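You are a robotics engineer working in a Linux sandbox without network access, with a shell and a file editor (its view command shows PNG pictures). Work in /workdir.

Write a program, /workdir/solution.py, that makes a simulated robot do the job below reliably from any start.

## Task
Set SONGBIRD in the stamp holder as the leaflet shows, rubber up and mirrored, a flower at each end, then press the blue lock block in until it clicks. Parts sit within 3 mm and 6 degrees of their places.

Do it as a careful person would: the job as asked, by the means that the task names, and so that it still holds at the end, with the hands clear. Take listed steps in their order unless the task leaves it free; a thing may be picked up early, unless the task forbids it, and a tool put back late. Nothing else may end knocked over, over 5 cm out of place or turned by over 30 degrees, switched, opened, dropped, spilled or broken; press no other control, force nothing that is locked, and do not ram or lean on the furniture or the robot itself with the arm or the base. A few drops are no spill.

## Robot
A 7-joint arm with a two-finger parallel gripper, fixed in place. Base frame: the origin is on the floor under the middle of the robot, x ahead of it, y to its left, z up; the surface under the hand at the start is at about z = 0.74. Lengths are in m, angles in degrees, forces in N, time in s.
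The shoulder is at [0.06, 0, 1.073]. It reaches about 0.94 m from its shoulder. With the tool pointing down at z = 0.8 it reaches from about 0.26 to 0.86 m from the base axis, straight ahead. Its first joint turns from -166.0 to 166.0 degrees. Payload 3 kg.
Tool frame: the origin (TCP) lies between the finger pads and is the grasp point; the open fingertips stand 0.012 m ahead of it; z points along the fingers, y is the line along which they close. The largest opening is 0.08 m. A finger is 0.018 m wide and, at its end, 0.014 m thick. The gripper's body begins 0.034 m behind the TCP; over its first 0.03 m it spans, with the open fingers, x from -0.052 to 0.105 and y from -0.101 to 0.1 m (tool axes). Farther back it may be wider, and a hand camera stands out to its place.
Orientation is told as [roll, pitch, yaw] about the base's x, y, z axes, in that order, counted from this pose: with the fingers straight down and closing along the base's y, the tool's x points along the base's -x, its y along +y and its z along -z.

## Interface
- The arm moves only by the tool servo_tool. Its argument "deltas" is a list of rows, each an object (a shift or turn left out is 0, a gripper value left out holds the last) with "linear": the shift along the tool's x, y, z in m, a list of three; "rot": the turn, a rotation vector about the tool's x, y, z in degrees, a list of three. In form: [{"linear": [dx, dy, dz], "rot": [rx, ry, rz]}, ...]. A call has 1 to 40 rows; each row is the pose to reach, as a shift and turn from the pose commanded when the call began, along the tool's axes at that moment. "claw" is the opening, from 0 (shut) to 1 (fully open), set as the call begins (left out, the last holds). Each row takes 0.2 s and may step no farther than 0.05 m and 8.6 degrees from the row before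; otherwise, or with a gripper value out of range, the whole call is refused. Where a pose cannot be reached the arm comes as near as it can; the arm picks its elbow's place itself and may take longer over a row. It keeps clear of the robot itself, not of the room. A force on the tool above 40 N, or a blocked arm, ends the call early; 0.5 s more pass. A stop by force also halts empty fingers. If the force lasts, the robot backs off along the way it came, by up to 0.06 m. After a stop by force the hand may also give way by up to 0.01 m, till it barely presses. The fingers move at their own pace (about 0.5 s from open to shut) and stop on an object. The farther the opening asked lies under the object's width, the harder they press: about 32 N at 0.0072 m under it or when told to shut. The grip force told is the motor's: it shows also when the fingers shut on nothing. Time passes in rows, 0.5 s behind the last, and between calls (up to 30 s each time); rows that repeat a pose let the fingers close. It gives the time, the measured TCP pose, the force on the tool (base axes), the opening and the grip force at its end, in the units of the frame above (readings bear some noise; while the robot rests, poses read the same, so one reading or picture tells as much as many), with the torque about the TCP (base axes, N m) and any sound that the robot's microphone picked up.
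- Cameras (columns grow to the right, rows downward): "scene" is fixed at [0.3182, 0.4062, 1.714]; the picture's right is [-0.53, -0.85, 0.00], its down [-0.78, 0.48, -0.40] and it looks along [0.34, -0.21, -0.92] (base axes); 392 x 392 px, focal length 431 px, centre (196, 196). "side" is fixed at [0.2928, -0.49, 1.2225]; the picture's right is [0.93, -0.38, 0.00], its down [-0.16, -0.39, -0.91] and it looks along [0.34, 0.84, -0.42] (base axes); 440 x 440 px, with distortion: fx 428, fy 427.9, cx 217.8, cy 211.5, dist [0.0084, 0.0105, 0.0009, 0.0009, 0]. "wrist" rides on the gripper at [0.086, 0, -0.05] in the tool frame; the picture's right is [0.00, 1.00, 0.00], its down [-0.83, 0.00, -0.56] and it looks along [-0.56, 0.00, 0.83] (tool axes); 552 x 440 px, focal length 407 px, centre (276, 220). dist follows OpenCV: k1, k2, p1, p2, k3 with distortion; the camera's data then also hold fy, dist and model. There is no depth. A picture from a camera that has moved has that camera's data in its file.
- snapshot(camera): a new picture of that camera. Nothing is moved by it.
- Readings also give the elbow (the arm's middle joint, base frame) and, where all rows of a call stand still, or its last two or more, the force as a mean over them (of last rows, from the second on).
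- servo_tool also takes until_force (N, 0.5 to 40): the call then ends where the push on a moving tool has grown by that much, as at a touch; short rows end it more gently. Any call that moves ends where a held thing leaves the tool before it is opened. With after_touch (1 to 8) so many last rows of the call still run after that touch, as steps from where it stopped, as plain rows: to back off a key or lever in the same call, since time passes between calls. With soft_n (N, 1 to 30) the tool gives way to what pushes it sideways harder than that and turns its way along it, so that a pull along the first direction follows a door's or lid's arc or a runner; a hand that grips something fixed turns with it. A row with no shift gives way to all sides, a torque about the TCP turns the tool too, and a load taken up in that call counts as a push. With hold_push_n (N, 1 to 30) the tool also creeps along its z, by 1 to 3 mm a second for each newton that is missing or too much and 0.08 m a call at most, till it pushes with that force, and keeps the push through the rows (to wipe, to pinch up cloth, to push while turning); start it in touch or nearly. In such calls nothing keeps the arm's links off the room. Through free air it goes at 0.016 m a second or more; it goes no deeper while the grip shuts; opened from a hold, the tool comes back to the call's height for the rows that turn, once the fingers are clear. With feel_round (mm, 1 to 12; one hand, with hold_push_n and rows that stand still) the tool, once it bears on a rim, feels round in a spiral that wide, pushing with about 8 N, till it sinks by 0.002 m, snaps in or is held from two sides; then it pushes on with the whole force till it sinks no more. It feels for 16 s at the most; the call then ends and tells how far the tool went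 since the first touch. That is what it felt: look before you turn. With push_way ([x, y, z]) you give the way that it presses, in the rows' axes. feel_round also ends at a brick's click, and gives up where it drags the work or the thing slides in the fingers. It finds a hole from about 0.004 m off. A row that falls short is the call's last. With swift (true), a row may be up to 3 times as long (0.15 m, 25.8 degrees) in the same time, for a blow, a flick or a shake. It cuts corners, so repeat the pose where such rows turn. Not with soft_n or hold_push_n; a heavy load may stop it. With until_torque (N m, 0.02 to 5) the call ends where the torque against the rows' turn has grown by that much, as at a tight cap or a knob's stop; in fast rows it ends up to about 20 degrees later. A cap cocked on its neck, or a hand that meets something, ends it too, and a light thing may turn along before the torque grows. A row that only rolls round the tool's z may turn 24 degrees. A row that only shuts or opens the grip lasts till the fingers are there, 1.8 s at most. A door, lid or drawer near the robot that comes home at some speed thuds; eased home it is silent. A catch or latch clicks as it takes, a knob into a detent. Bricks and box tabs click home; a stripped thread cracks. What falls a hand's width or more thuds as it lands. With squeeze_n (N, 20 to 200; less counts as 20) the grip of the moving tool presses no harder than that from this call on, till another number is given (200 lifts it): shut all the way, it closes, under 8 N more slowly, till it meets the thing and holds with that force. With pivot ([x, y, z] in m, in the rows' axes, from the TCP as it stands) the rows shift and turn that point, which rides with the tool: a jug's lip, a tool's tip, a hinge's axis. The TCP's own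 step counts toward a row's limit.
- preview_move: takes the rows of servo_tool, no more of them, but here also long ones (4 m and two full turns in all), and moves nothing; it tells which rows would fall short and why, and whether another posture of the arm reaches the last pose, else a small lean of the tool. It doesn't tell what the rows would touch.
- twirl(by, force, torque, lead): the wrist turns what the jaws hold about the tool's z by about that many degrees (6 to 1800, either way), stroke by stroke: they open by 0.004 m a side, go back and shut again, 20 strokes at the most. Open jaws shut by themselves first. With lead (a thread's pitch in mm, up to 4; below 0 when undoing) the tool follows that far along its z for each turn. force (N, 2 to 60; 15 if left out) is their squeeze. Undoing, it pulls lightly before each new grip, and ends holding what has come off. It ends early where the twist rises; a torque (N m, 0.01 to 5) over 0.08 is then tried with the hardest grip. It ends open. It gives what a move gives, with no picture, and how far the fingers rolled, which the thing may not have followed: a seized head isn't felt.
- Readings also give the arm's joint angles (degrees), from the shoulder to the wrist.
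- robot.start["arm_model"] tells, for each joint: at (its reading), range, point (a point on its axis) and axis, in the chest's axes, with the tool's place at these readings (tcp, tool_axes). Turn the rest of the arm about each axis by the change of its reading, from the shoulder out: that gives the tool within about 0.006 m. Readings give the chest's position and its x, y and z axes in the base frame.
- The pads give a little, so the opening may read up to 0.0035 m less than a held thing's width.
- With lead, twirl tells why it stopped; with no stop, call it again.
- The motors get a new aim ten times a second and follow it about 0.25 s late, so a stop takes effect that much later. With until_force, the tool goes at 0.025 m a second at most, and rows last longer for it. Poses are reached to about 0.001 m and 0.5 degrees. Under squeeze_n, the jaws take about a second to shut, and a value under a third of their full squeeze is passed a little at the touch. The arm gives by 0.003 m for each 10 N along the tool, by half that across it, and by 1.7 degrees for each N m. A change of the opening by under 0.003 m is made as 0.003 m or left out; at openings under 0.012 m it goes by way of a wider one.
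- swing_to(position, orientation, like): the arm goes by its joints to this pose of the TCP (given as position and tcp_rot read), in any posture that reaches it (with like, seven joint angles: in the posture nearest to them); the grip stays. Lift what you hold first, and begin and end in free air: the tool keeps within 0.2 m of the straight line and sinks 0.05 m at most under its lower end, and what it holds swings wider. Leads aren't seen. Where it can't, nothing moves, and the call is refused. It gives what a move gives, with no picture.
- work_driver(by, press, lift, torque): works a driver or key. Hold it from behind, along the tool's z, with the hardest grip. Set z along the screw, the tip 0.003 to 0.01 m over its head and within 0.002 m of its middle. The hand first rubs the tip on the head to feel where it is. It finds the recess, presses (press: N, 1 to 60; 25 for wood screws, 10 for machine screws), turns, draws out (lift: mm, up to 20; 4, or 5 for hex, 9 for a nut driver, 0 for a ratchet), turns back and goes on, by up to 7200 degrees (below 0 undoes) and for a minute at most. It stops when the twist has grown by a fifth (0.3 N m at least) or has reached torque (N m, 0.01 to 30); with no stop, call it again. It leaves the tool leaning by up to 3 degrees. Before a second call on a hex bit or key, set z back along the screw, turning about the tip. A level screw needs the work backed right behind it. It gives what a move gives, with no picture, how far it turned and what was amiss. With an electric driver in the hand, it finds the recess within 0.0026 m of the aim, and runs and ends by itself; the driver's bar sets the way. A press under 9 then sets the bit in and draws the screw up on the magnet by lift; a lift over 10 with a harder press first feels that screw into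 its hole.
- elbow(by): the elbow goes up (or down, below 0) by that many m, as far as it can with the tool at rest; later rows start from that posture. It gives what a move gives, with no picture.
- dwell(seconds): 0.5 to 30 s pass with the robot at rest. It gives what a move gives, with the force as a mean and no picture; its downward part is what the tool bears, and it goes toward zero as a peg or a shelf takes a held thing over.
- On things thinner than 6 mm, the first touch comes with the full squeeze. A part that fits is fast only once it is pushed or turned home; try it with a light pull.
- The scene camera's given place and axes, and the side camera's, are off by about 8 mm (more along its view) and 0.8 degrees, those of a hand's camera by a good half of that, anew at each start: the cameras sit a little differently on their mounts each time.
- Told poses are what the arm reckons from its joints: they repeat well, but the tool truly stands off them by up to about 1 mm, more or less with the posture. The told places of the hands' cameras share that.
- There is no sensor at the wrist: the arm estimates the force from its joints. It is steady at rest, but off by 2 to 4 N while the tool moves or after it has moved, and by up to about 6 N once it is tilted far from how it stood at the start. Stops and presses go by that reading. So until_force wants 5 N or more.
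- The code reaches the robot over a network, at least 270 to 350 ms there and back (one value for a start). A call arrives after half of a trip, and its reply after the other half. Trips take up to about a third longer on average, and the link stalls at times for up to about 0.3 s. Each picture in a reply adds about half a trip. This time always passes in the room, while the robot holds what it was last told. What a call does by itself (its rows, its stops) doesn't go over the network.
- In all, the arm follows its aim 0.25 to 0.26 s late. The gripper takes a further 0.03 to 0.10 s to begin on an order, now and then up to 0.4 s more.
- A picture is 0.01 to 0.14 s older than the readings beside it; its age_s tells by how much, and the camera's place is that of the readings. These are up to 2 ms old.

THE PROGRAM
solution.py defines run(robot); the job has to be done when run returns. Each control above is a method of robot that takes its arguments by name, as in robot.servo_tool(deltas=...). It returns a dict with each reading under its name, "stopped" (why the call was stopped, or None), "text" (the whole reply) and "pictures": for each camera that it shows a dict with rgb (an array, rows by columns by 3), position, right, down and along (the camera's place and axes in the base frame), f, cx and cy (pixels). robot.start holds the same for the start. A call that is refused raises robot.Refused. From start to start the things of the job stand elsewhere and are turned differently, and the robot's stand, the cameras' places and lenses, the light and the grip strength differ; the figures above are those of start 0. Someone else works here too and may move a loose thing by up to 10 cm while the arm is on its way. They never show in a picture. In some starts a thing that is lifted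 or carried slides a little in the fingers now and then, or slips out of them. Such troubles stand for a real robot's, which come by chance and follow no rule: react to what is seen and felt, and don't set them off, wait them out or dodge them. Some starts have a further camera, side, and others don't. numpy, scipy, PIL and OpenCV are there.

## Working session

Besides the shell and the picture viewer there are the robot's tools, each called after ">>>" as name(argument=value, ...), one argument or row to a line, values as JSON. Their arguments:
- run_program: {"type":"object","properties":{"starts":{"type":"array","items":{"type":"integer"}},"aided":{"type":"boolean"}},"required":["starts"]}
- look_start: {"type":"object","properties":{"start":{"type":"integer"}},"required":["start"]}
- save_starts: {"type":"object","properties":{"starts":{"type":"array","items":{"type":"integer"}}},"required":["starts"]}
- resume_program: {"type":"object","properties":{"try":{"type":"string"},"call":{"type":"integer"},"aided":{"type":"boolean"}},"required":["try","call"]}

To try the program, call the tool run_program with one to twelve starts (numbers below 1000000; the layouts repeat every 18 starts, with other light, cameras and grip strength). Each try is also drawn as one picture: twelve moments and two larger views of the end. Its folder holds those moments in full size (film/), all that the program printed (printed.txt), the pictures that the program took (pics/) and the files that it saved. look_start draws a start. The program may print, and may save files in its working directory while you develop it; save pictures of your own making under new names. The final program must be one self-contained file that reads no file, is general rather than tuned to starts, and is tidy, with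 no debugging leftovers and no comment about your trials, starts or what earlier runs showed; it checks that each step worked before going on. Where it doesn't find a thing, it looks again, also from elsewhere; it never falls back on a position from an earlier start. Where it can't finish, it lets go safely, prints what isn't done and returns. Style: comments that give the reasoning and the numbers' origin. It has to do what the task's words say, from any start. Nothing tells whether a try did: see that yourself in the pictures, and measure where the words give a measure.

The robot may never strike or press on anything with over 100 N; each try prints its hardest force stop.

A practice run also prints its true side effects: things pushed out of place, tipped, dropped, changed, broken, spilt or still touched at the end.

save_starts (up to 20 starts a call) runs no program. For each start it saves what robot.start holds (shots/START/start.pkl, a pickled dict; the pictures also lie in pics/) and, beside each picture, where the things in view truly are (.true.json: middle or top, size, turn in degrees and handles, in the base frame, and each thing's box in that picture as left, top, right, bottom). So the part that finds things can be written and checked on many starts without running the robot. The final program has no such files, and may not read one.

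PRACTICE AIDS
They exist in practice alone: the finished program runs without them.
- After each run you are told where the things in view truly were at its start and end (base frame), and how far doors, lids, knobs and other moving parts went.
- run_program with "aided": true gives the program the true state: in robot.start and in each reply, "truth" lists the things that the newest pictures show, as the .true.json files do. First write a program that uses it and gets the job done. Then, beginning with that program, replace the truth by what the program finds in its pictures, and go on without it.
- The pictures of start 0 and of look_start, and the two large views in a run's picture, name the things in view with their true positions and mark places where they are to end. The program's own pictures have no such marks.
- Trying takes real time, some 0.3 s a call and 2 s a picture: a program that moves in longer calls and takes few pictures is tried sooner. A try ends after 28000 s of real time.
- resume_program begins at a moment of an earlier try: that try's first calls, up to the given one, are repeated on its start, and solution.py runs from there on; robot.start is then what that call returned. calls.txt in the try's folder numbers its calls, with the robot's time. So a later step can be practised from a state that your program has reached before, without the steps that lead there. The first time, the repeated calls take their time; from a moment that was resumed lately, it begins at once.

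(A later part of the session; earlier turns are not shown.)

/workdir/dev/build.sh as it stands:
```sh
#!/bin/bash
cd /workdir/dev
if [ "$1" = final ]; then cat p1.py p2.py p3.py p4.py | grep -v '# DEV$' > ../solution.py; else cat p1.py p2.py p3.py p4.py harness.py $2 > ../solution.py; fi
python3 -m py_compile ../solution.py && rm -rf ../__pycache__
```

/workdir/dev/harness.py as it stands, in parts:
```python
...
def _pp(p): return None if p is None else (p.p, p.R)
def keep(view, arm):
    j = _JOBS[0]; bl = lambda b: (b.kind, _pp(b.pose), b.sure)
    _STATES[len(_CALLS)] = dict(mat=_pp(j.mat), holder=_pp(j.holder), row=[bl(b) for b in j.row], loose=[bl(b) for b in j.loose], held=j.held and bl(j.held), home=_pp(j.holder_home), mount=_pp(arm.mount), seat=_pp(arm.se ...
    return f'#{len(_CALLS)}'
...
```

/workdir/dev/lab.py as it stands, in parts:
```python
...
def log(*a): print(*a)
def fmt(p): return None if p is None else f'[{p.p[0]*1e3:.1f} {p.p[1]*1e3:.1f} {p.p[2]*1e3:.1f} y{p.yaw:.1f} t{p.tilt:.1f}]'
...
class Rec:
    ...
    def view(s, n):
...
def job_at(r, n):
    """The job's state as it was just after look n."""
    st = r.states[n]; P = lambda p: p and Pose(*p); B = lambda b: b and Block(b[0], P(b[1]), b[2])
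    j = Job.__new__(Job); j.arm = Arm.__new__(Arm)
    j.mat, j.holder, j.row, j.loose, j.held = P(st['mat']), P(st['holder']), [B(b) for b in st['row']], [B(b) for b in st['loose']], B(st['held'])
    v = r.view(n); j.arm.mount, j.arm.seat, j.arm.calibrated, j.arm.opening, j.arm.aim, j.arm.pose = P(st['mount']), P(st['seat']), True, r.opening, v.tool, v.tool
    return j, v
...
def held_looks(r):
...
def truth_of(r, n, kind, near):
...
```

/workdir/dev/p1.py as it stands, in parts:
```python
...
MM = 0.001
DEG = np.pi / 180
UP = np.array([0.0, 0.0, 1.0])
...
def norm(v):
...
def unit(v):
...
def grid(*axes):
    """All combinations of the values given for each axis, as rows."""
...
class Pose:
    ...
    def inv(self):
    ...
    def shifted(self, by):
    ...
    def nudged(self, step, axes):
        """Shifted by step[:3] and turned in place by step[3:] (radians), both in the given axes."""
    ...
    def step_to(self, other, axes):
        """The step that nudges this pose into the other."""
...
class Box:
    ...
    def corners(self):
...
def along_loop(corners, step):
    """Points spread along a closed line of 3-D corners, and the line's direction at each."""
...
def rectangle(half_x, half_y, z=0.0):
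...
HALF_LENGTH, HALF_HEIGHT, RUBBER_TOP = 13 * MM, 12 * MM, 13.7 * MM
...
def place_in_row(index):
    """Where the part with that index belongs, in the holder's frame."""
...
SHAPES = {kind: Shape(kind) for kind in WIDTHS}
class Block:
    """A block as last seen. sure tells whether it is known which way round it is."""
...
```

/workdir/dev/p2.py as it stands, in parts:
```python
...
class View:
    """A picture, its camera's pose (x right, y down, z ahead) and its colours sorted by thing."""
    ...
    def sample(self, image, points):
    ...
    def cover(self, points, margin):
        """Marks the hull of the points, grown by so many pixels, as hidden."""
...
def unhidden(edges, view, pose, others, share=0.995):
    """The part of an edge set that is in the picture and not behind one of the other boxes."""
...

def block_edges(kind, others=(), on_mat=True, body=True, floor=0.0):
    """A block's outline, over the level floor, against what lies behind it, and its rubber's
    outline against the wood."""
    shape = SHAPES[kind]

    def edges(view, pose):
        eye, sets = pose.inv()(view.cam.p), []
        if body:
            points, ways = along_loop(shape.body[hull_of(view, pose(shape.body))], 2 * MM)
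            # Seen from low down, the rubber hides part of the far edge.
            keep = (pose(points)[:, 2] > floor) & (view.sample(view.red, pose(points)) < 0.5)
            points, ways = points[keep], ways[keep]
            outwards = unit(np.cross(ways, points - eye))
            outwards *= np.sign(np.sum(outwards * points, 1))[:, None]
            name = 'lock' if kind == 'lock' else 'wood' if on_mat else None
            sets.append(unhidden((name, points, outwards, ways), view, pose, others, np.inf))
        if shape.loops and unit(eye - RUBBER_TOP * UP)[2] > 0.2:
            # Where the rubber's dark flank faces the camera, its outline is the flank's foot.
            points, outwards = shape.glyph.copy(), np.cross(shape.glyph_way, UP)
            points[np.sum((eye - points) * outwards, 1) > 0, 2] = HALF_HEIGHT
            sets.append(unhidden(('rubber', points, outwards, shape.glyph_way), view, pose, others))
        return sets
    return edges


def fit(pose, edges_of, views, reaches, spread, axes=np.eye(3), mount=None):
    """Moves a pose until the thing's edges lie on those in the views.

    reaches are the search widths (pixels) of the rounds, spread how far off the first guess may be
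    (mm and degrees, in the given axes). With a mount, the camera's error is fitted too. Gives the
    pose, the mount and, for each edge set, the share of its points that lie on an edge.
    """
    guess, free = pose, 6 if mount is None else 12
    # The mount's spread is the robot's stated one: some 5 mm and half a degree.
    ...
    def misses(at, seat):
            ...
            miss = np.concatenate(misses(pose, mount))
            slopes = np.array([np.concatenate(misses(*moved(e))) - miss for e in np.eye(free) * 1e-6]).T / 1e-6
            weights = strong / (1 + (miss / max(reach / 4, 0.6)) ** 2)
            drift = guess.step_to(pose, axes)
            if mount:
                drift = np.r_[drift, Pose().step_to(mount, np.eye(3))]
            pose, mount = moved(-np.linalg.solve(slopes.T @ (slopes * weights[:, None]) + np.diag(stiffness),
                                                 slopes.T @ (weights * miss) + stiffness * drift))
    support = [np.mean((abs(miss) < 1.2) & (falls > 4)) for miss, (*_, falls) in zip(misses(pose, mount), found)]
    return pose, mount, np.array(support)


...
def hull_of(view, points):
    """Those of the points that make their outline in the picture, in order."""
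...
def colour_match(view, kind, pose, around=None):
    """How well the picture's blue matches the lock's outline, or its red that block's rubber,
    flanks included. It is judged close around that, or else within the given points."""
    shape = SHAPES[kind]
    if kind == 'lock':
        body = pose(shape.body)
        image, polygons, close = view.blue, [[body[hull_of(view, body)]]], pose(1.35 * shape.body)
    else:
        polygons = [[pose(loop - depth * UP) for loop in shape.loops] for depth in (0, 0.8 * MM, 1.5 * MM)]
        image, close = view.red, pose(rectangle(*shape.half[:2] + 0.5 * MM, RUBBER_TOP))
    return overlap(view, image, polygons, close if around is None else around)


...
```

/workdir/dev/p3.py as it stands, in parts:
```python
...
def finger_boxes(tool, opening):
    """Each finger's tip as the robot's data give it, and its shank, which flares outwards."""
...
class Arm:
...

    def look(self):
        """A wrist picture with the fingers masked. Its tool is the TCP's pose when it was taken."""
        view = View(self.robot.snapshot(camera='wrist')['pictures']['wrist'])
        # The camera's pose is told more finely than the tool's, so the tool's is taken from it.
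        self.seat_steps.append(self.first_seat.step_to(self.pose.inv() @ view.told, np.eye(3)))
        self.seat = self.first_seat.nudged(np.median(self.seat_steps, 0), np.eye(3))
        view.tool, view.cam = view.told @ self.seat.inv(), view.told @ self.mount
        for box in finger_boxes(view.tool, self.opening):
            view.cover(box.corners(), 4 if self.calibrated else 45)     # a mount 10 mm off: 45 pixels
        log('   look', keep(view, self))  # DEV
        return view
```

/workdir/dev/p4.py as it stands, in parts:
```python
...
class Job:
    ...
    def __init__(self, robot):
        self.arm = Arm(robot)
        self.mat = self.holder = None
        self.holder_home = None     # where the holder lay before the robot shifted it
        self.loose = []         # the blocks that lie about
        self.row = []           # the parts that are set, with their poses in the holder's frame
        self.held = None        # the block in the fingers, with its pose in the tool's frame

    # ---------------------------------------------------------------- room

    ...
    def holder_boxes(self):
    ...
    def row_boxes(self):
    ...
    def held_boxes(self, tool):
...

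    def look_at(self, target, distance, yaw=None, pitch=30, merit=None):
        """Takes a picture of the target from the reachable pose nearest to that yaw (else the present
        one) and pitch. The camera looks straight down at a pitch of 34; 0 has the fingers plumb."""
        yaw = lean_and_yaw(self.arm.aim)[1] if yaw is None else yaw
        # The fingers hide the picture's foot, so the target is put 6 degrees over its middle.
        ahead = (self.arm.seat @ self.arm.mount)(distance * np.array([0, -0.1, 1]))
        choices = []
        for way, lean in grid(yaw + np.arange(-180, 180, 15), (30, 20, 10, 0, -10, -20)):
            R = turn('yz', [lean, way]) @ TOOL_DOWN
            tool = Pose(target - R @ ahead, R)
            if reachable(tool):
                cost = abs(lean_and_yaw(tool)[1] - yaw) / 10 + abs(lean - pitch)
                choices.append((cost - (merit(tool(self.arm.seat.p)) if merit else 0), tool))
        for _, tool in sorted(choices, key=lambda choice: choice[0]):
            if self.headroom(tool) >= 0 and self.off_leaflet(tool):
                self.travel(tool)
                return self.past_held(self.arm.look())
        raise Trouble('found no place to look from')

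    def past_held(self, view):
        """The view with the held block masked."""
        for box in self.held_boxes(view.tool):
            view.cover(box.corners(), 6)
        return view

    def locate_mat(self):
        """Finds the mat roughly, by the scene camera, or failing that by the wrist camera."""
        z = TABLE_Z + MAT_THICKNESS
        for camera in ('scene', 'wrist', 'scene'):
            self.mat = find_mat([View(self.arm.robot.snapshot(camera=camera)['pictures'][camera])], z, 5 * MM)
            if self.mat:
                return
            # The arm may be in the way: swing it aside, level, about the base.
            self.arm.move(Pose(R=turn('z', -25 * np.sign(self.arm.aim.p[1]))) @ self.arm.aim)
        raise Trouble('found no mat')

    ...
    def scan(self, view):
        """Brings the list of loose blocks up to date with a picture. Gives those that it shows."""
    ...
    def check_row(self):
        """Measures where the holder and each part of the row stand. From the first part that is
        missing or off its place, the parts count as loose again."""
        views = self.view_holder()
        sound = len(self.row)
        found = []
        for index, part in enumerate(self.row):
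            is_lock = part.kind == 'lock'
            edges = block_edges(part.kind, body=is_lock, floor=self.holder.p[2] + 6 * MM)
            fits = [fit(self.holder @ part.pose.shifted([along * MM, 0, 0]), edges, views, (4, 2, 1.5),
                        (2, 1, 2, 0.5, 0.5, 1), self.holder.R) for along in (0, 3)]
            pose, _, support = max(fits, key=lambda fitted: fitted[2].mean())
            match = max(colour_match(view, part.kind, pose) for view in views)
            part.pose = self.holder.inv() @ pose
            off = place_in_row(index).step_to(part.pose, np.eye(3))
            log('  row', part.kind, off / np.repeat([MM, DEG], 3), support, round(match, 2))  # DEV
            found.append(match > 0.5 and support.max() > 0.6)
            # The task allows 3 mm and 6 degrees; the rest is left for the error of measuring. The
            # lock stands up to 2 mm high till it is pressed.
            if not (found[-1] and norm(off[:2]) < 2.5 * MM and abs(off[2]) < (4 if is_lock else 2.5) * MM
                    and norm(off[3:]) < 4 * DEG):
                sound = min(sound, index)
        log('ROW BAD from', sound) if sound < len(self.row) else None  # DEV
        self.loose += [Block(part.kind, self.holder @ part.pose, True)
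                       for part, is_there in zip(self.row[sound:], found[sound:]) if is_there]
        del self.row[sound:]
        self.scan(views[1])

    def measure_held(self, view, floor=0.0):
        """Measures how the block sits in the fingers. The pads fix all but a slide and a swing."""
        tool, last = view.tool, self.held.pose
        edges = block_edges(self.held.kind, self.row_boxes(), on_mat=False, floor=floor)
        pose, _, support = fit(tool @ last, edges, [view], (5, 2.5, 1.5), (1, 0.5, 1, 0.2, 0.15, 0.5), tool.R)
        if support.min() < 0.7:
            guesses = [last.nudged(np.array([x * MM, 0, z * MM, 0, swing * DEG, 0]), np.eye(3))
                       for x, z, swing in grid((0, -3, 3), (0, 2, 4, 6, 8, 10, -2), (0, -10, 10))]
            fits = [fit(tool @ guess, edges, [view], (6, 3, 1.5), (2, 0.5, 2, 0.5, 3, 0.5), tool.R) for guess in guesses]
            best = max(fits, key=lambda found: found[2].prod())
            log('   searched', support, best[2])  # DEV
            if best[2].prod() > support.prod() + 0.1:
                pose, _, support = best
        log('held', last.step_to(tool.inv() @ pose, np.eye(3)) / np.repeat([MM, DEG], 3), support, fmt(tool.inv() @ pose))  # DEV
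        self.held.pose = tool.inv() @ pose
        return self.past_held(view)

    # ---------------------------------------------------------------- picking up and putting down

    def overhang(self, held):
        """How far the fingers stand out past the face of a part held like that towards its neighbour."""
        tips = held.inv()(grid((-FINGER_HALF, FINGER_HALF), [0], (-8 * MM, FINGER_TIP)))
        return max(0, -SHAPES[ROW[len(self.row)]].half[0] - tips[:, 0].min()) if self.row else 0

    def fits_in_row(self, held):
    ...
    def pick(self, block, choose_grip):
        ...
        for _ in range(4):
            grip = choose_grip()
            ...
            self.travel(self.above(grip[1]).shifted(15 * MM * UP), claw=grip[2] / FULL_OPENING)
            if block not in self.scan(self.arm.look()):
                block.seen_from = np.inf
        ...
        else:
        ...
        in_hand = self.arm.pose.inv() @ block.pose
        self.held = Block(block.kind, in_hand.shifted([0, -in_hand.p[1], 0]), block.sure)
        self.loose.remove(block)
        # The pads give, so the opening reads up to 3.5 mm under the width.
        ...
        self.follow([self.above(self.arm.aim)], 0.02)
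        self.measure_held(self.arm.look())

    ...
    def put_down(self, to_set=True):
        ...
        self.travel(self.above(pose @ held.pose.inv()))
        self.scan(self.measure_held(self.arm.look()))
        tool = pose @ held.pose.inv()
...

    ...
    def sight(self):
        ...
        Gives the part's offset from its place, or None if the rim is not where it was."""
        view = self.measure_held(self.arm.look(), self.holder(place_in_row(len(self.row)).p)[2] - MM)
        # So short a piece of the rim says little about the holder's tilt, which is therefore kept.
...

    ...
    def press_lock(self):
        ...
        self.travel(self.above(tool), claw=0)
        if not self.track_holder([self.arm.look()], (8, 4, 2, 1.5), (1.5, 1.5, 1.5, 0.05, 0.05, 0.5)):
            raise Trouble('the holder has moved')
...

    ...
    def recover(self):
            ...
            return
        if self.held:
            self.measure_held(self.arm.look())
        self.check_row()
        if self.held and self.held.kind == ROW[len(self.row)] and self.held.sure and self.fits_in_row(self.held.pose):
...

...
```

```bash
cd /workdir/dev; python3 - <<'EOF'
s = open('p2.py').read()
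a = s.index('def block_edges'); b = s.index('def fit(')
s = s[:a] + '''def block_edges(kind, others=(), on_mat=True, body=True):
    """A block's outline against what lies behind it, and its rubber's outline against the wood.
    On the mat, the parts of the outline that have one of the other boxes behind them are left out."""
    shape = SHAPES[kind]

    def edges(view, pose):
        eye, sets = pose.inv()(view.cam.p), []
        if body:
            points, ways = along_loop(shape.body[hull_of(view, pose(shape.body))], 2 * MM)
            # Seen from low down, the rubber hides part of the far edge.
            bare = (points[:, 2] < HALF_HEIGHT - MM) | (view.sample(view.red, pose(points)) < 0.5)
            points, ways = points[bare], ways[bare]
            outwards = unit(np.cross(ways, points - eye))
            outwards *= np.sign(np.sum(outwards * points, 1))[:, None]
            name = 'lock' if kind == 'lock' else 'wood' if on_mat else None
            sets.append(unhidden((name, points, outwards, ways), view, pose, others, np.inf if on_mat else 0.995))
        if shape.loops and unit(eye - RUBBER_TOP * UP)[2] > 0.1:
            # Where the rubber's dark flank faces the camera, its outline is the flank's foot.
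            points, outwards = shape.glyph.copy(), np.cross(shape.glyph_way, UP)
            points[np.sum((eye - points) * outwards, 1) > 0, 2] = HALF_HEIGHT
            sets.append(unhidden(('rubber', points, outwards, shape.glyph_way), view, pose, others))
        return sets
    return edges


def held_edges(kind, others):
    """The edges of a block in the fingers: as above, and the creases between its faces in view.
    These stand in for the rubber, which may be out of the picture."""
    outline, half = block_edges(kind, others, on_mat=False), SHAPES[kind].half - 0.2 * MM

    def edges(view, pose):
        eye, sets = pose.inv()(view.cam.p), outline(view, pose)
        for axis, way in enumerate(np.eye(3)):
            corner = np.sign(eye) * half * (1 - way)
            if np.sum(abs(eye) > half + 5 * MM, where=way == 0) == 2:
                points = corner + np.outer(np.arange(2 * MM - half[axis], half[axis] - MM, 2 * MM), way)
                outwards = np.tile(unit(np.cross(way, eye - corner)), (len(points), 1))
                sets.append(unhidden((None, points, outwards, np.tile(way, (len(points), 1))), view, pose, others, 0.95))
        return sets
    return edges


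''' + s[b:]
s = s.replace("image, close = view.red, pose(rectangle(*shape.half[:2] + 0.5 * MM, RUBBER_TOP))",
 "image = view.red\n        close = pose(np.concatenate([rectangle(*shape.half[:2] + 0.5 * MM, z) for z in (HALF_HEIGHT, RUBBER_TOP)]))")
open('p2.py', 'w').write(s)
EOF
cat > t9.py <<'EOF'
from lab import *
import sys
def bare(r, n):
    j, v = job_at(r, n); v.open = np.pad(np.ones(np.array(v.rgb.shape[:2]) - 6, np.uint8), 3); return j, v
for run, st in ((14, 0), (14, 4), (14, 5), (7, 17)):
    r = Rec(run, st); out = []; last = None; prev = 0
    for n in held_looks(r):
        j, v = bare(r, n); tool = v.tool
        if not any('pick' in l for l in r.log[[i for i, l in enumerate(r.log) if l.endswith(f'#{n}')][0] - 5:][:5]): pass
        else: last = j.held.pose
        e = held_edges(j.held.kind, j.row_boxes() + j.holder_boxes())
        pose, _, sup = fit(tool @ last, e, [v], (5, 2.5, 1.5), (1, 0.5, 1, 0.2, 0.15, 0.5), tool.R)
        t = truth_of(r, n, j.held.kind, tool.p); d = (pose.p + pose.R[:, 2] * (0 if j.held.kind == 'lock' else .85 * MM) - t['centre']) @ tool.R / MM
        last = tool.inv() @ pose
        out.append(f"{n}{j.held.kind[:2]}:{d[0]:.1f},{d[2]:.1f}|{colour_match(v, j.held.kind, pose)*100:.0f}|{'/'.join(str(int(s*100)) for s in sup)}")
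    print(run, st, *out)
EOF
python3 t9.py
```

```text
14 0 47fl:-0.5,-0.2|96|78/60/0 49fl:-0.9,-1.0|92|64/35/100 51fl:-0.7,-0.6|93|64/40/100 55fl:-1.3,0.2|91|48/25/100 69D:-0.2,-0.1|83|89/33/66 71D:0.8,0.1|82|75/45/58 83D:-0.8,-0.4|89|70/49/50 85D:-0.4,-0.2|90|62/58/50 87D:-1.2,-0.6|90|66/62/75 91D:-0.9,-0.5|89|70/64/41 105R:1.3,-0.7|82|74/59/58 107R:-0.9,-0.7|93|66/76/41 109R:-1.1,-0.0|93|68/75/8 113R:-1.6,-0.0|91|64/75/33 129I:-0.8,-0.1|90|79/100/50 131I:-0.1,-0.2|86|73/100/58 143I:0.7,0.1|92|91/100/50 145I:-1.6,-0.3|86|77/100/100 147I:-0.7,-0.1|87|77/100/100 151I:-1.9,-0.1|89|68/100/75 165B:-0.6,-0.2|87|83/54/0 167B:-0.4,-0.4|90|95/50/0 179B:-0.5,-0.5|90|69/64/66 181B:-0.6,-0.3|89|64/63/91 183B:-0.8,-0.8|89|67/64/91 187B:-0.6,-0.6|89|48/63/100 201G:-0.5,-0.5|90|68/66/0 203G:-0.6,-0.2|91|68/74/33 205G:-0.9,-0.7|91|68/70/16 209G:-0.6,-0.2|91|45/70/25 223N:-0.4,-0.8|92|71/62/16 225N:-0.6,0.1|92|69/66/91 227N:-1.1,0.2|92|67/62/100 231N:-1.2,-0.0|91|56/57/91 247O:-0.5,-0.8|91|81/62/58 249O:-0.6,-0.1|90|71/60/91 251O:-0.2,-0.8|90|77/58/91 255O:-0.7,-0.4|90|56/60/75 269S:-0.6,-0.8|87|84/40/85 271S:0.2,-0.1|86|86/32/14 283S:-0.6,-0.9|90|76/60/100 285S:-1.1,-0.5|90|64/53/100 287S:-1.3,0.3|89|72/53/100 291S:-1.6,0.0|86|71/48/100 305fl:-0.5,0.1|85|81/55/100 307fl:-0.4,0.2|92|83/60/100 319fl:-0.8,0.1|95|67/65/8 321fl:-1.2,0.2|92|79/30/91 323fl:-0.9,-0.4|92|83/30/83 327fl:-1.7,-0.4|91|76/25/91 341lo:-0.7,-0.6|98|72/100 343lo:0.5,-0.8|97|72/100 345lo:0.3,-1.0|97|78/100 349lo:-0.0,-1.3|88|55/100
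14 4 83fl:-0.1,0.6|91|77/87/66 85fl:0.3,1.0|90|62/87/91 87fl:-0.3,1.0|89|66/84/100 91fl:-0.3,0.9|89|50/78/83 105D:0.1,0.3|93|72/85/0 107D:0.0,1.0|89|54/65/16 109D:0.1,0.5|88|66/71/16 111D:0.3,0.6|87|62/61/16 117D:-0.3,0.2|86|76/67/0
14 5 31fl:-0.2,0.8|90|67/84/75 33fl:-0.9,1.0|91|63/71/91 35fl:-0.1,0.2|94|65/87/100 39fl:-0.8,0.6|93|54/87/83 53D:0.6,0.2|93|76/97/33 55D:0.6,0.7|90|83/89/66 67D:-0.4,0.4|87|76/79/16 69D:0.1,0.3|90|64/77/33 71D:-0.1,0.4|91|59/85/41 75D:-0.4,0.1|91|52/85/25 89R:-0.0,0.2|92|75/82/16 91R:0.4,0.6|91|63/82/8 93R:0.5,1.1|91|73/83/16 97R:-0.4,0.3|90|56/79/8 113I:-0.4,0.2|96|83/100/33 115I:-0.8,1.2|90|78/96/100 117I:-1.1,0.5|73|73/90/100 121I:-0.4,0.7|90|74/93/91 135B:0.2,0.0|93|78/86/0 137B:0.4,0.2|86|87/58/0 149B:-0.2,0.3|90|66/81/33 151B:-0.1,0.6|91|66/83/41 153B:0.0,-0.0|86|66/84/33 157B:-0.6,0.4|92|44/90/41 171G:-0.5,1.0|92|80/91/66 173G:0.2,-0.3|90|83/85/41 185G:-0.2,0.6|89|72/83/16 187G:-0.3,0.5|90|69/91/83 189G:-0.3,0.5|84|72/86/75 193G:-0.3,0.5|87|67/95/66 207N:0.3,0.4|94|69/75/16 209N:0.2,0.6|87|56/72/25 211N:-0.5,0.7|86|58/65/16 215N:-0.8,1.4|90|64/58/16 229O:-0.7,-0.0|89|75/91/75 231O:-0.1,0.0|86|73/82/83 233O:0.3,0.2|85|77/91/75 237O:-0.0,0.2|90|67/93/58 251S:0.2,0.5|90|73/80/100 253S:-0.2,0.1|84|59/87/100 255S:-0.4,0.3|82|61/80/100 259S:-1.0,0.6|89|44/77/100 273fl:-0.3,0.7|94|70/81/33 275fl:0.2,0.0|84|59/71/83 277fl:-0.3,0.0|83|59/75/83 281fl:-0.1,0.1|91|54/59/83 295lo:-0.1,0.4|85|70/100 297lo:0.5,0.5|85|70/100 309lo:0.2,0.4|96|75/100 311lo:0.2,-2.8|84|54/83 313lo:0.1,-2.2|84|56/83 317lo:0.7,-3.3|84|32/75
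7 17 38fl:0.2,-0.8|90|89/45/83 40fl:0.3,-1.2|91|81/30/83 42fl:0.4,-0.4|91|81/30/83 45fl:0.1,-0.8|91|67/30/83 59D:0.4,0.1|92|91/89/58 61D:-0.0,-0.1|89|88/72/16 63D:0.1,-0.5|90|92/77/8 66D:1.4,-0.9|94|60/87/0 80R:0.4,-0.3|90|89/76/25 82R:-0.2,0.0|91|83/82/75 84R:-0.4,-0.1|89|83/73/100 87R:0.2,-0.1|93|64/87/0 103I:-0.2,0.2|0|78/100/33 105I:-1.2,-0.4|0|82/100/66 107I:-0.9,-0.4|0|87/100/66 110I:-0.5,-0.2|0|75/100/66 124B:-0.1,-0.1|89|85/71/0 126B:-0.4,-0.3|91|92/71/0 137B:-0.2,-0.2|89|82/57/91
```

```bash
cd /workdir/dev; python3 - <<'EOF'
s = open('p2.py').read()
s = s.replace('''    support = [np.mean((abs(miss) < 1.2) & (falls > 4)) for miss, (*_, falls) in zip(misses(pose, mount), found)]
''', '''    # A point lies on an edge if it is within 1.2 pixels or, close up, the shapes' own 0.4 mm of it.
    support = [np.mean((abs(miss) < max(1.2, 0.4 * MM * view.f / norm(pose.p - view.cam.p))) & (falls > 4))
               for miss, (view, *_, falls) in zip(misses(pose, mount), found)]
''')
open('p2.py', 'w').write(s)
EOF
cat > t9.py <<'EOF'
from lab import *
import sys, time
def bare(r, n):
    j, v = job_at(r, n); v.open = np.pad(np.ones(np.array(v.rgb.shape[:2]) - 6, np.uint8), 3); return j, v
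def measure(j, v, last, mode):
    tool, kind = v.tool, j.held.kind
    others = j.row_boxes() + j.holder_boxes()
    e = held_edges(kind, others) if mode == 'all' or (mode == 'lock' and kind == 'lock') else block_edges(kind, others, False)
    res = []
    for x, z in grid((0, -3, 3), (0, 3, 6, 9, -3)):
        pose, _, sup = fit(tool @ last.shifted([x * MM, 0, z * MM]), e, [v], (8, 4, 2), (1.5, 0.5, 1.5, 0.2, 0.15, 0.5), tool.R)
        pose = tool.inv() @ pose
        m = colour_match(v, kind, tool @ pose)
        res.append((m + 0.5 * sup[0] + 0.25 * sup[1:2].sum() - 0.01 * norm(pose.p - last.p) / MM, pose, m, sup))
    return max(res, key=lambda a: a[0])
rng = np.random.default_rng(0)
for mode in ('all', 'lock'):
  for run, st in ((14, 0), (14, 4), (14, 5), (7, 17)):
    r = Rec(run, st); out = []; last = None; D = []; S = []; W = []; t0 = time.time()
    for n in held_looks(r):
        j, v = bare(r, n); tool = v.tool
        new = any('pick' in l for l in r.log[[i for i, l in enumerate(r.log) if l.endswith(f'#{n}')][0] - 5:][:5])
        if new: last = j.held.pose
        sc, pose, m, sup = measure(j, v, last, mode)
        wrong = measure(j, v, pose.shifted(np.array([rng.uniform(-1, 1), 0, -rng.uniform(2, 7)]) * MM), mode)[1]
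        W.append(norm(wrong.p - pose.p) / MM)
        t = truth_of(r, n, j.held.kind, tool.p); w = tool @ pose; d = (w.p + w.R[:, 2] * (0 if j.held.kind == 'lock' else .85 * MM) - t['centre']) @ tool.R / MM
        D.append(d)
        if not new: S.append((pose.p - last.p) / MM)
        if W[-1] > 1 or norm(d) > 2: out.append(f"{n}{j.held.kind[:2]}:{d[0]:.1f},{d[2]:.1f} w{W[-1]:.1f}|{m*100:.0f}|{'/'.join(str(int(s*100)) for s in sup)}")
        last = pose
    print(mode, run, st, 'bias', np.mean(D, 0), 'sd', np.std(D, 0), 'step', np.median(abs(np.array(S)), 0), np.percentile(abs(np.array(S)), 90, axis=0), round((time.time() - t0) / len(D) / 2, 2), *out)
EOF
python3 t9.py
```

```text
all 14 0 bias [-0.6  -0.93 -0.34] sd [0.59 0.52 0.41] step [0.19 0.02 0.1 ] [0.65 0.09 0.37] 0.14 55fl:0.2,-0.5 w2.2|95|60/80/100 113R:-1.7,-0.0 w0.1|91|82/92/25 145I:-1.9,-0.0 w0.1|89|75/100/100 285S:-1.0,-0.5 w0.3|91|84/88/100 321fl:-1.8,0.7 w0.1|95|85/65/41 327fl:-0.8,-1.0 w1.0|91|78/45/83 349lo:-0.1,-1.2 w3.2|88|61/100
all 14 4 bias [-0.26 -0.14  0.92] sd [0.26 0.32 0.43] step [0.15 0.04 0.11] [0.4  0.06 0.34] 0.15 91fl:-0.7,1.4 w1.0|93|68/87/50
all 14 5 bias [-0.53 -0.    0.74] sd [0.66 0.34 0.47] step [0.24 0.03 0.21] [1.09 0.11 0.97] 0.16 31fl:-1.2,1.8 w0.7|94|87/78/100 33fl:-1.8,1.7 w0.2|93|81/78/100 39fl:-1.7,1.2 w1.8|93|72/87/83 93R:-0.5,2.0 w0.6|89|84/85/100 121I:-0.2,0.5 w1.3|90|76/100/100 157B:-2.1,1.3 w0.2|89|75/75/16 259S:-2.5,1.7 w1.3|87|80/63/100 277fl:-1.3,0.9 w1.1|86|77/81/75 281fl:-1.7,1.2 w0.3|90|88/56/83
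all 7 17 bias [-0.05 -0.18 -0.28] sd [0.52 0.44 0.35] step [0.35 0.02 0.27] [0.59 0.04 0.46] 0.14 110I:-0.6,-0.1 w1.5|9|68/100/66
lock 14 0 bias [-0.68 -0.94 -0.23] sd [0.59 0.52 0.39] step [0.21 0.03 0.11] [0.66 0.09 0.38] 0.12 55fl:-0.3,-0.0 w1.3|96|66/76 107R:-1.2,-0.5 w0.0|93|90/80 113R:-1.5,0.0 w0.7|92|89/86 145I:-1.7,-0.1 w0.1|92|86/100 285S:-1.2,-0.3 w0.0|92|88/86 291S:-1.6,0.2 w0.6|90|85/76 319fl:-1.1,0.4 w1.4|96|83/65 321fl:-1.5,0.6 w0.1|95|85/70 323fl:-1.2,0.1 w0.4|96|87/65 349lo:-0.1,-1.2 w5.5|88|61/100
lock 14 4 bias [-0.47 -0.15  1.16] sd [0.25 0.31 0.48] step [0.24 0.04 0.11] [0.49 0.07 0.55] 0.12
lock 14 5 bias [-0.4 -0.   0.7] sd [0.66 0.33 0.47] step [0.5  0.03 0.4 ] [0.99 0.11 1.03] 0.13 33fl:-1.8,1.7 w0.3|94|81/71 157B:-1.8,1.1 w0.2|91|77/90 215N:-0.7,1.3 w1.0|92|67/75 259S:-1.9,1.3 w0.0|88|72/75 281fl:0.6,-0.0 w1.4|94|62/84
lock 7 17 bias [-0.05 -0.18 -0.22] sd [0.51 0.44 0.32] step [0.1  0.01 0.09] [0.4  0.07 0.52] 0.11 45fl:0.3,-0.5 w1.1|97|83/80
```

```bash
cd /workdir/dev; python3 - <<'EOF'
s = open('p3.py').read()
a = s.index('    def look(self):')
s = s[:a] + '''    def look(self):
        """A wrist picture. Its tool is the TCP's pose when it was taken."""
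        view = View(self.robot.snapshot(camera='wrist')['pictures']['wrist'])
        # The camera's pose is told more finely than the tool's, so the tool's is taken from it.
        self.seat_steps.append(self.first_seat.step_to(self.pose.inv() @ view.told, np.eye(3)))
        self.seat = self.first_seat.nudged(np.median(self.seat_steps, 0), np.eye(3))
        view.tool, view.cam = view.told @ self.seat.inv(), view.told @ self.mount
        log('   look', keep(view, self))  # DEV
        return view
'''
open('p3.py', 'w').write(s)

s = open('p4.py').read()
a = s.index('    def measure_held('); b = s.index('    # ---------------------------------------------------------------- picking up')
s = s[:a] + s[b:]
a = s.index('    def past_held('); b = s.index('    def locate_mat(')
s = s[:a] + s[b:]
s = s.replace('''    def look_at(self, target''', '''    def look(self):
        """A wrist picture with the fingers masked, and what they hold measured and masked."""
        view = self.arm.look()
        if self.held:
            self.measure_held(view)
        for box in finger_boxes(view.tool, self.arm.opening) + self.held_boxes(view.tool):
            view.cover(box.corners(), 5 if self.arm.calibrated else 45)     # a mount 10 mm off: 45 pixels
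        return view

    def measure_held(self, view):
        """Measures how the block sits in the fingers. Its distance from the camera shows poorly, so
        it is taken to sit as it was gripped unless another pose fits clearly better: first one that
        has slid up or down, and only if none fits, one that has slid aside or swung."""
        tool, kind = view.tool, self.held.kind
        edges = held_edges(kind, self.row_boxes() + self.holder_boxes())

        def fitted(aside, down, swing):
            guess = tool @ self.gripped.nudged(np.array([aside * MM, 0, 0, 0, swing * DEG, 0]), np.eye(3))
            pose, _, support = fit(guess.shifted(-down * MM * UP), edges, [view], (6, 3, 1.5),
                                   (0.3, 0.5, 1, 0.2, 0.15 + abs(swing) / 5, 0.5), tool.R)
            return colour_match(view, kind, pose) + support[0] / 2 + support[1:].sum() / 4, tool.inv() @ pose

        score, self.held.pose = fitted(0, 0, 0)
        for guesses, margin in ((grid([0], (-4, -2, 2, 4, 6, 8, 10), [0]), 0.08),
                                (grid((-3, 0, 3), (-3, 0, 3, 6, 9), (0, -10, 10, -20, 20)), 0.4)):
            best, pose = max((fitted(*guess) for guess in guesses), key=lambda found: found[0])
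            log('   searched', round(score, 2), round(best, 2), self.gripped.step_to(pose, np.eye(3)) / np.repeat([MM, DEG], 3)) if best > score + margin else None  # DEV
            if best > score + margin:
                score, self.held.pose = best, pose
                self.gripped = pose
            if score > 1.2:     # a true fit scores about 1.5
                break
        log('held', round(score, 2), self.gripped.step_to(self.held.pose, np.eye(3)) / np.repeat([MM, DEG], 3), fmt(self.held.pose))  # DEV

    def look_at(self, target''')
s = s.replace("return self.past_held(self.arm.look())", "return self.look()")
s = s.replace("self.scan(self.measure_held(self.arm.look()))", "self.scan(self.look())")
s = s.replace("view = self.measure_held(self.arm.look(), self.holder(place_in_row(len(self.row)).p)[2] - MM)", "view = self.look()")
s = s.replace('''        if self.held:
            self.measure_held(self.arm.look())
''', '')
s = s.replace("self.measure_held(self.arm.look())", "self.look()")
s = s.replace("self.scan(self.arm.look())", "self.scan(self.look())").replace("[self.arm.look()]", "[self.look()]")
s = s.replace('''        self.held = Block(block.kind, in_hand.shifted([0, -in_hand.p[1], 0]), block.sure)
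''', '''        self.gripped = in_hand.shifted([0, -in_hand.p[1], 0])
        self.held = Block(block.kind, self.gripped, block.sure)
''')
s = s.replace('''with its pose in the tool's frame
''', '''with its pose in the tool's frame
        self.gripped = None     # that pose as it was when gripped, or after its last slide
''', 1)
s = s.replace("edges = block_edges(part.kind, body=is_lock, floor=self.holder.p[2] + 6 * MM)", "edges = block_edges(part.kind, self.holder_boxes()[1:] * is_lock, on_mat=False, body=is_lock)")
open('p4.py', 'w').write(s)
s = open('harness.py').read()
s = s.replace("home=_pp(j.holder_home),", "home=_pp(j.holder_home), gripped=_pp(j.gripped),")
s = s.replace("    return j\ndef _tz", "    j.gripped = P(st.get('gripped')) or (j.held and j.held.pose)\n    return j\ndef _tz")
open('harness.py', 'w').write(s)
s = open('lab.py').read()
s = s.replace("    v = r.view(n); j.arm.mount", "    j.gripped = P(st.get('gripped')) or (j.held and j.held.pose); j.holder_home = P(st.get('home'))\n    v = r.view(n); j.arm.mount")
s += '''def bare(r, n):
    j, v = job_at(r, n); v.open = np.pad(np.ones(np.array(v.rgb.shape[:2]) - 6, np.uint8), 3); return j, v
'''
open('lab.py', 'w').write(s)
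EOF
grep -n "arm.look" p4.py
cat > t9.py <<'EOF'
import lab
from lab import *
import sys, time
L = []
lab.log = lambda *a: L.append(a)
rng = np.random.default_rng(0)
for run, st in ((14, 0), (14, 4), (14, 5), (7, 17)):
    r = Rec(run, st); out = []; last = None; D = []; S = []; W = []; t0 = time.time(); SC = []
    for n in held_looks(r):
        j, v = bare(r, n); tool = v.tool
        new = any('pick' in l for l in r.log[[i for i, l in enumerate(r.log) if l.endswith(f'#{n}')][0] - 5:][:5])
        if new: g = j.held.pose
        j.gripped = g; L.clear(); j.measure_held(v); pose, g = j.held.pose, j.gripped; se = [a for a in L if 'searched' in a[0]]; SC.append(L[-1][1])
        j.gripped = pose.shifted(tool.R[2] * rng.uniform(1.5, 8) * MM); j.measure_held(v)
        W.append(norm(j.held.pose.p - pose.p) / MM)
        t = truth_of(r, n, j.held.kind, tool.p); w = tool @ pose; d = (w.p + w.R[:, 2] * (0 if j.held.kind == 'lock' else .85 * MM) - t['centre']) @ tool.R / MM
        D.append(d)
        if not new: S.append((pose.p - last.p) / MM)
        if W[-1] > 1 or norm(d[[0, 2]]) > 1.7 or se or SC[-1] < 1.25: out.append(f"\n  {n}{j.held.kind[:2]}:{d[0]:.1f},{d[2]:.1f} w{W[-1]:.1f} sc{SC[-1]} {se or ''}")
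        last = pose
    print(run, st, 'bias', np.mean(D, 0), 'sd', np.std(D, 0), 'step', np.median(abs(np.array(S)), 0), np.percentile(abs(np.array(S)), 90, axis=0), np.percentile(SC, [10, 50, 90]), *out)
EOF
python3 t9.py
```

```text
107:        view = self.arm.look()
14 0 bias [-0.59 -0.91 -0.34] sd [0.52 0.51 0.39] step [0.09 0.03 0.06] [0.23 0.08 0.15] [1.6  1.74 1.82] 
  47fl:-0.1,-0.7 w0.2 sc1.74 [('   searched', np.float64(1.61), np.float64(1.74), array([ 0.25, -0.45, -0.98,  0.02,  0.08, -0.17]))] 
  49fl:-0.8,-0.9 w0.1 sc1.83 [('   searched', np.float64(1.68), np.float64(1.83), array([-0.28, -0.07,  0.27, -0.01, -0.  , -0.17]))] 
  55fl:-0.7,1.0 w0.8 sc1.65 [('   searched', np.float64(1.53), np.float64(1.65), array([-0.1 , -0.08,  0.98,  0.01,  0.  , -0.17]))] 
  349lo:-0.6,-0.9 w3.3 sc1.47 
14 4 bias [ 0.17 -0.11  0.54] sd [0.32 0.31 0.23] step [0.04 0.01 0.02] [0.4  0.05 0.22] [1.41 1.6  1.71] 
  117D:-0.5,0.3 w0.1 sc1.55 [('   searched', np.float64(1.45), np.float64(1.55), array([-1.  , -0.09,  0.55, -0.04, -0.01, -0.12]))]
14 5 bias [-0.17  0.01  0.46] sd [0.39 0.33 0.35] step [0.09 0.03 0.05] [0.26 0.1  0.38] [1.47 1.62 1.79] 
  91R:-0.0,1.1 w0.3 sc1.76 [('   searched', np.float64(1.54), np.float64(1.76), array([-0.33, -0.13, -0.01, -0.  , -0.04, -0.02]))] 
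  173G:0.1,-0.0 w0.3 sc1.83 [('   searched', np.float64(1.74), np.float64(1.83), array([-0.22, -0.23, -0.36, -0.02, -0.02,  0.04]))] 
  211N:-0.7,0.8 w1.3 sc1.43  
  311lo:-0.4,0.9 w0.3 sc1.67 [('   searched', np.float64(1.33), np.float64(1.67), array([ 0.26, -0.23,  4.12,  0.01, -0.1 , -0.16]))]
7 17 bias [-0.13 -0.18 -0.24] sd [0.4  0.44 0.25] step [0.1  0.03 0.06] [0.22 0.07 0.43] [0.9  1.59 1.81] 
  45fl:-0.8,-0.2 w1.1 sc1.59  
  80R:0.6,-0.5 w0.1 sc1.8 [('   searched', np.float64(1.69), np.float64(1.8), array([-0.01, -0.16, -0.3 ,  0.04,  0.07, -0.1 ]))] 
  103I:0.2,-0.1 w0.2 sc0.91  
  105I:-0.7,-0.4 w0.3 sc0.98 [('   searched', np.float64(0.86), np.float64(0.98), array([-0.34, -0.01,  0.11, -0.05, -0.05,  0.14]))] 
  107I:-0.7,-0.6 w0.1 sc0.88  
  110I:-0.3,-0.4 w0.1 sc0.86 
```

```bash
cd /workdir/dev; cat > rep.py <<'EOF'
import sys, glob, re
for d in sorted(glob.glob(f'/workdir/runs/{int(sys.argv[1]):03d}_start*'), key=lambda d: int(d.split('start')[1])):
    try: L = open(d + '/log.txt').read().split('\n')
    except OSError: print(d, 'no log'); continue
    look = 0; ev = []
    for l in L:
        if l.startswith('   look'): look = int(l.split('#')[1])
        if l.startswith('TROUBLE'): ev.append(f'#{look} {l[8:60]}')
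        if l.startswith('shift'): ev.append('shift')
        if l.startswith('gone'): ev.append(f'#{look} gone {l.split()[1]}')
        if l.startswith('ROW BAD'): ev.append(f'#{look} {l}')
        if l.startswith('   searched'):
            v = [float(x) for x in re.findall(r'\[([^\]]*)\]', l)[0].split()]
            if max(map(abs, v)) > 1.8: ev.append(f'#{look} slid {v[0]:.0f},{v[2]:.0f},{v[4]:.0f}')
        if 'heard' in l: ev.append(f"#{look} " + re.findall(r"'heard': '([^']*)'", l)[0] + (' ' + l.split()[1] if l.startswith('   push') else ''))
        if 'Error' in l: ev.append(l[:100])
    print(d.split('/')[-1], L[-2][:9], '|', '; '.join(ev)[:900])
EOF
./build.sh
```

```text
(no output)
```

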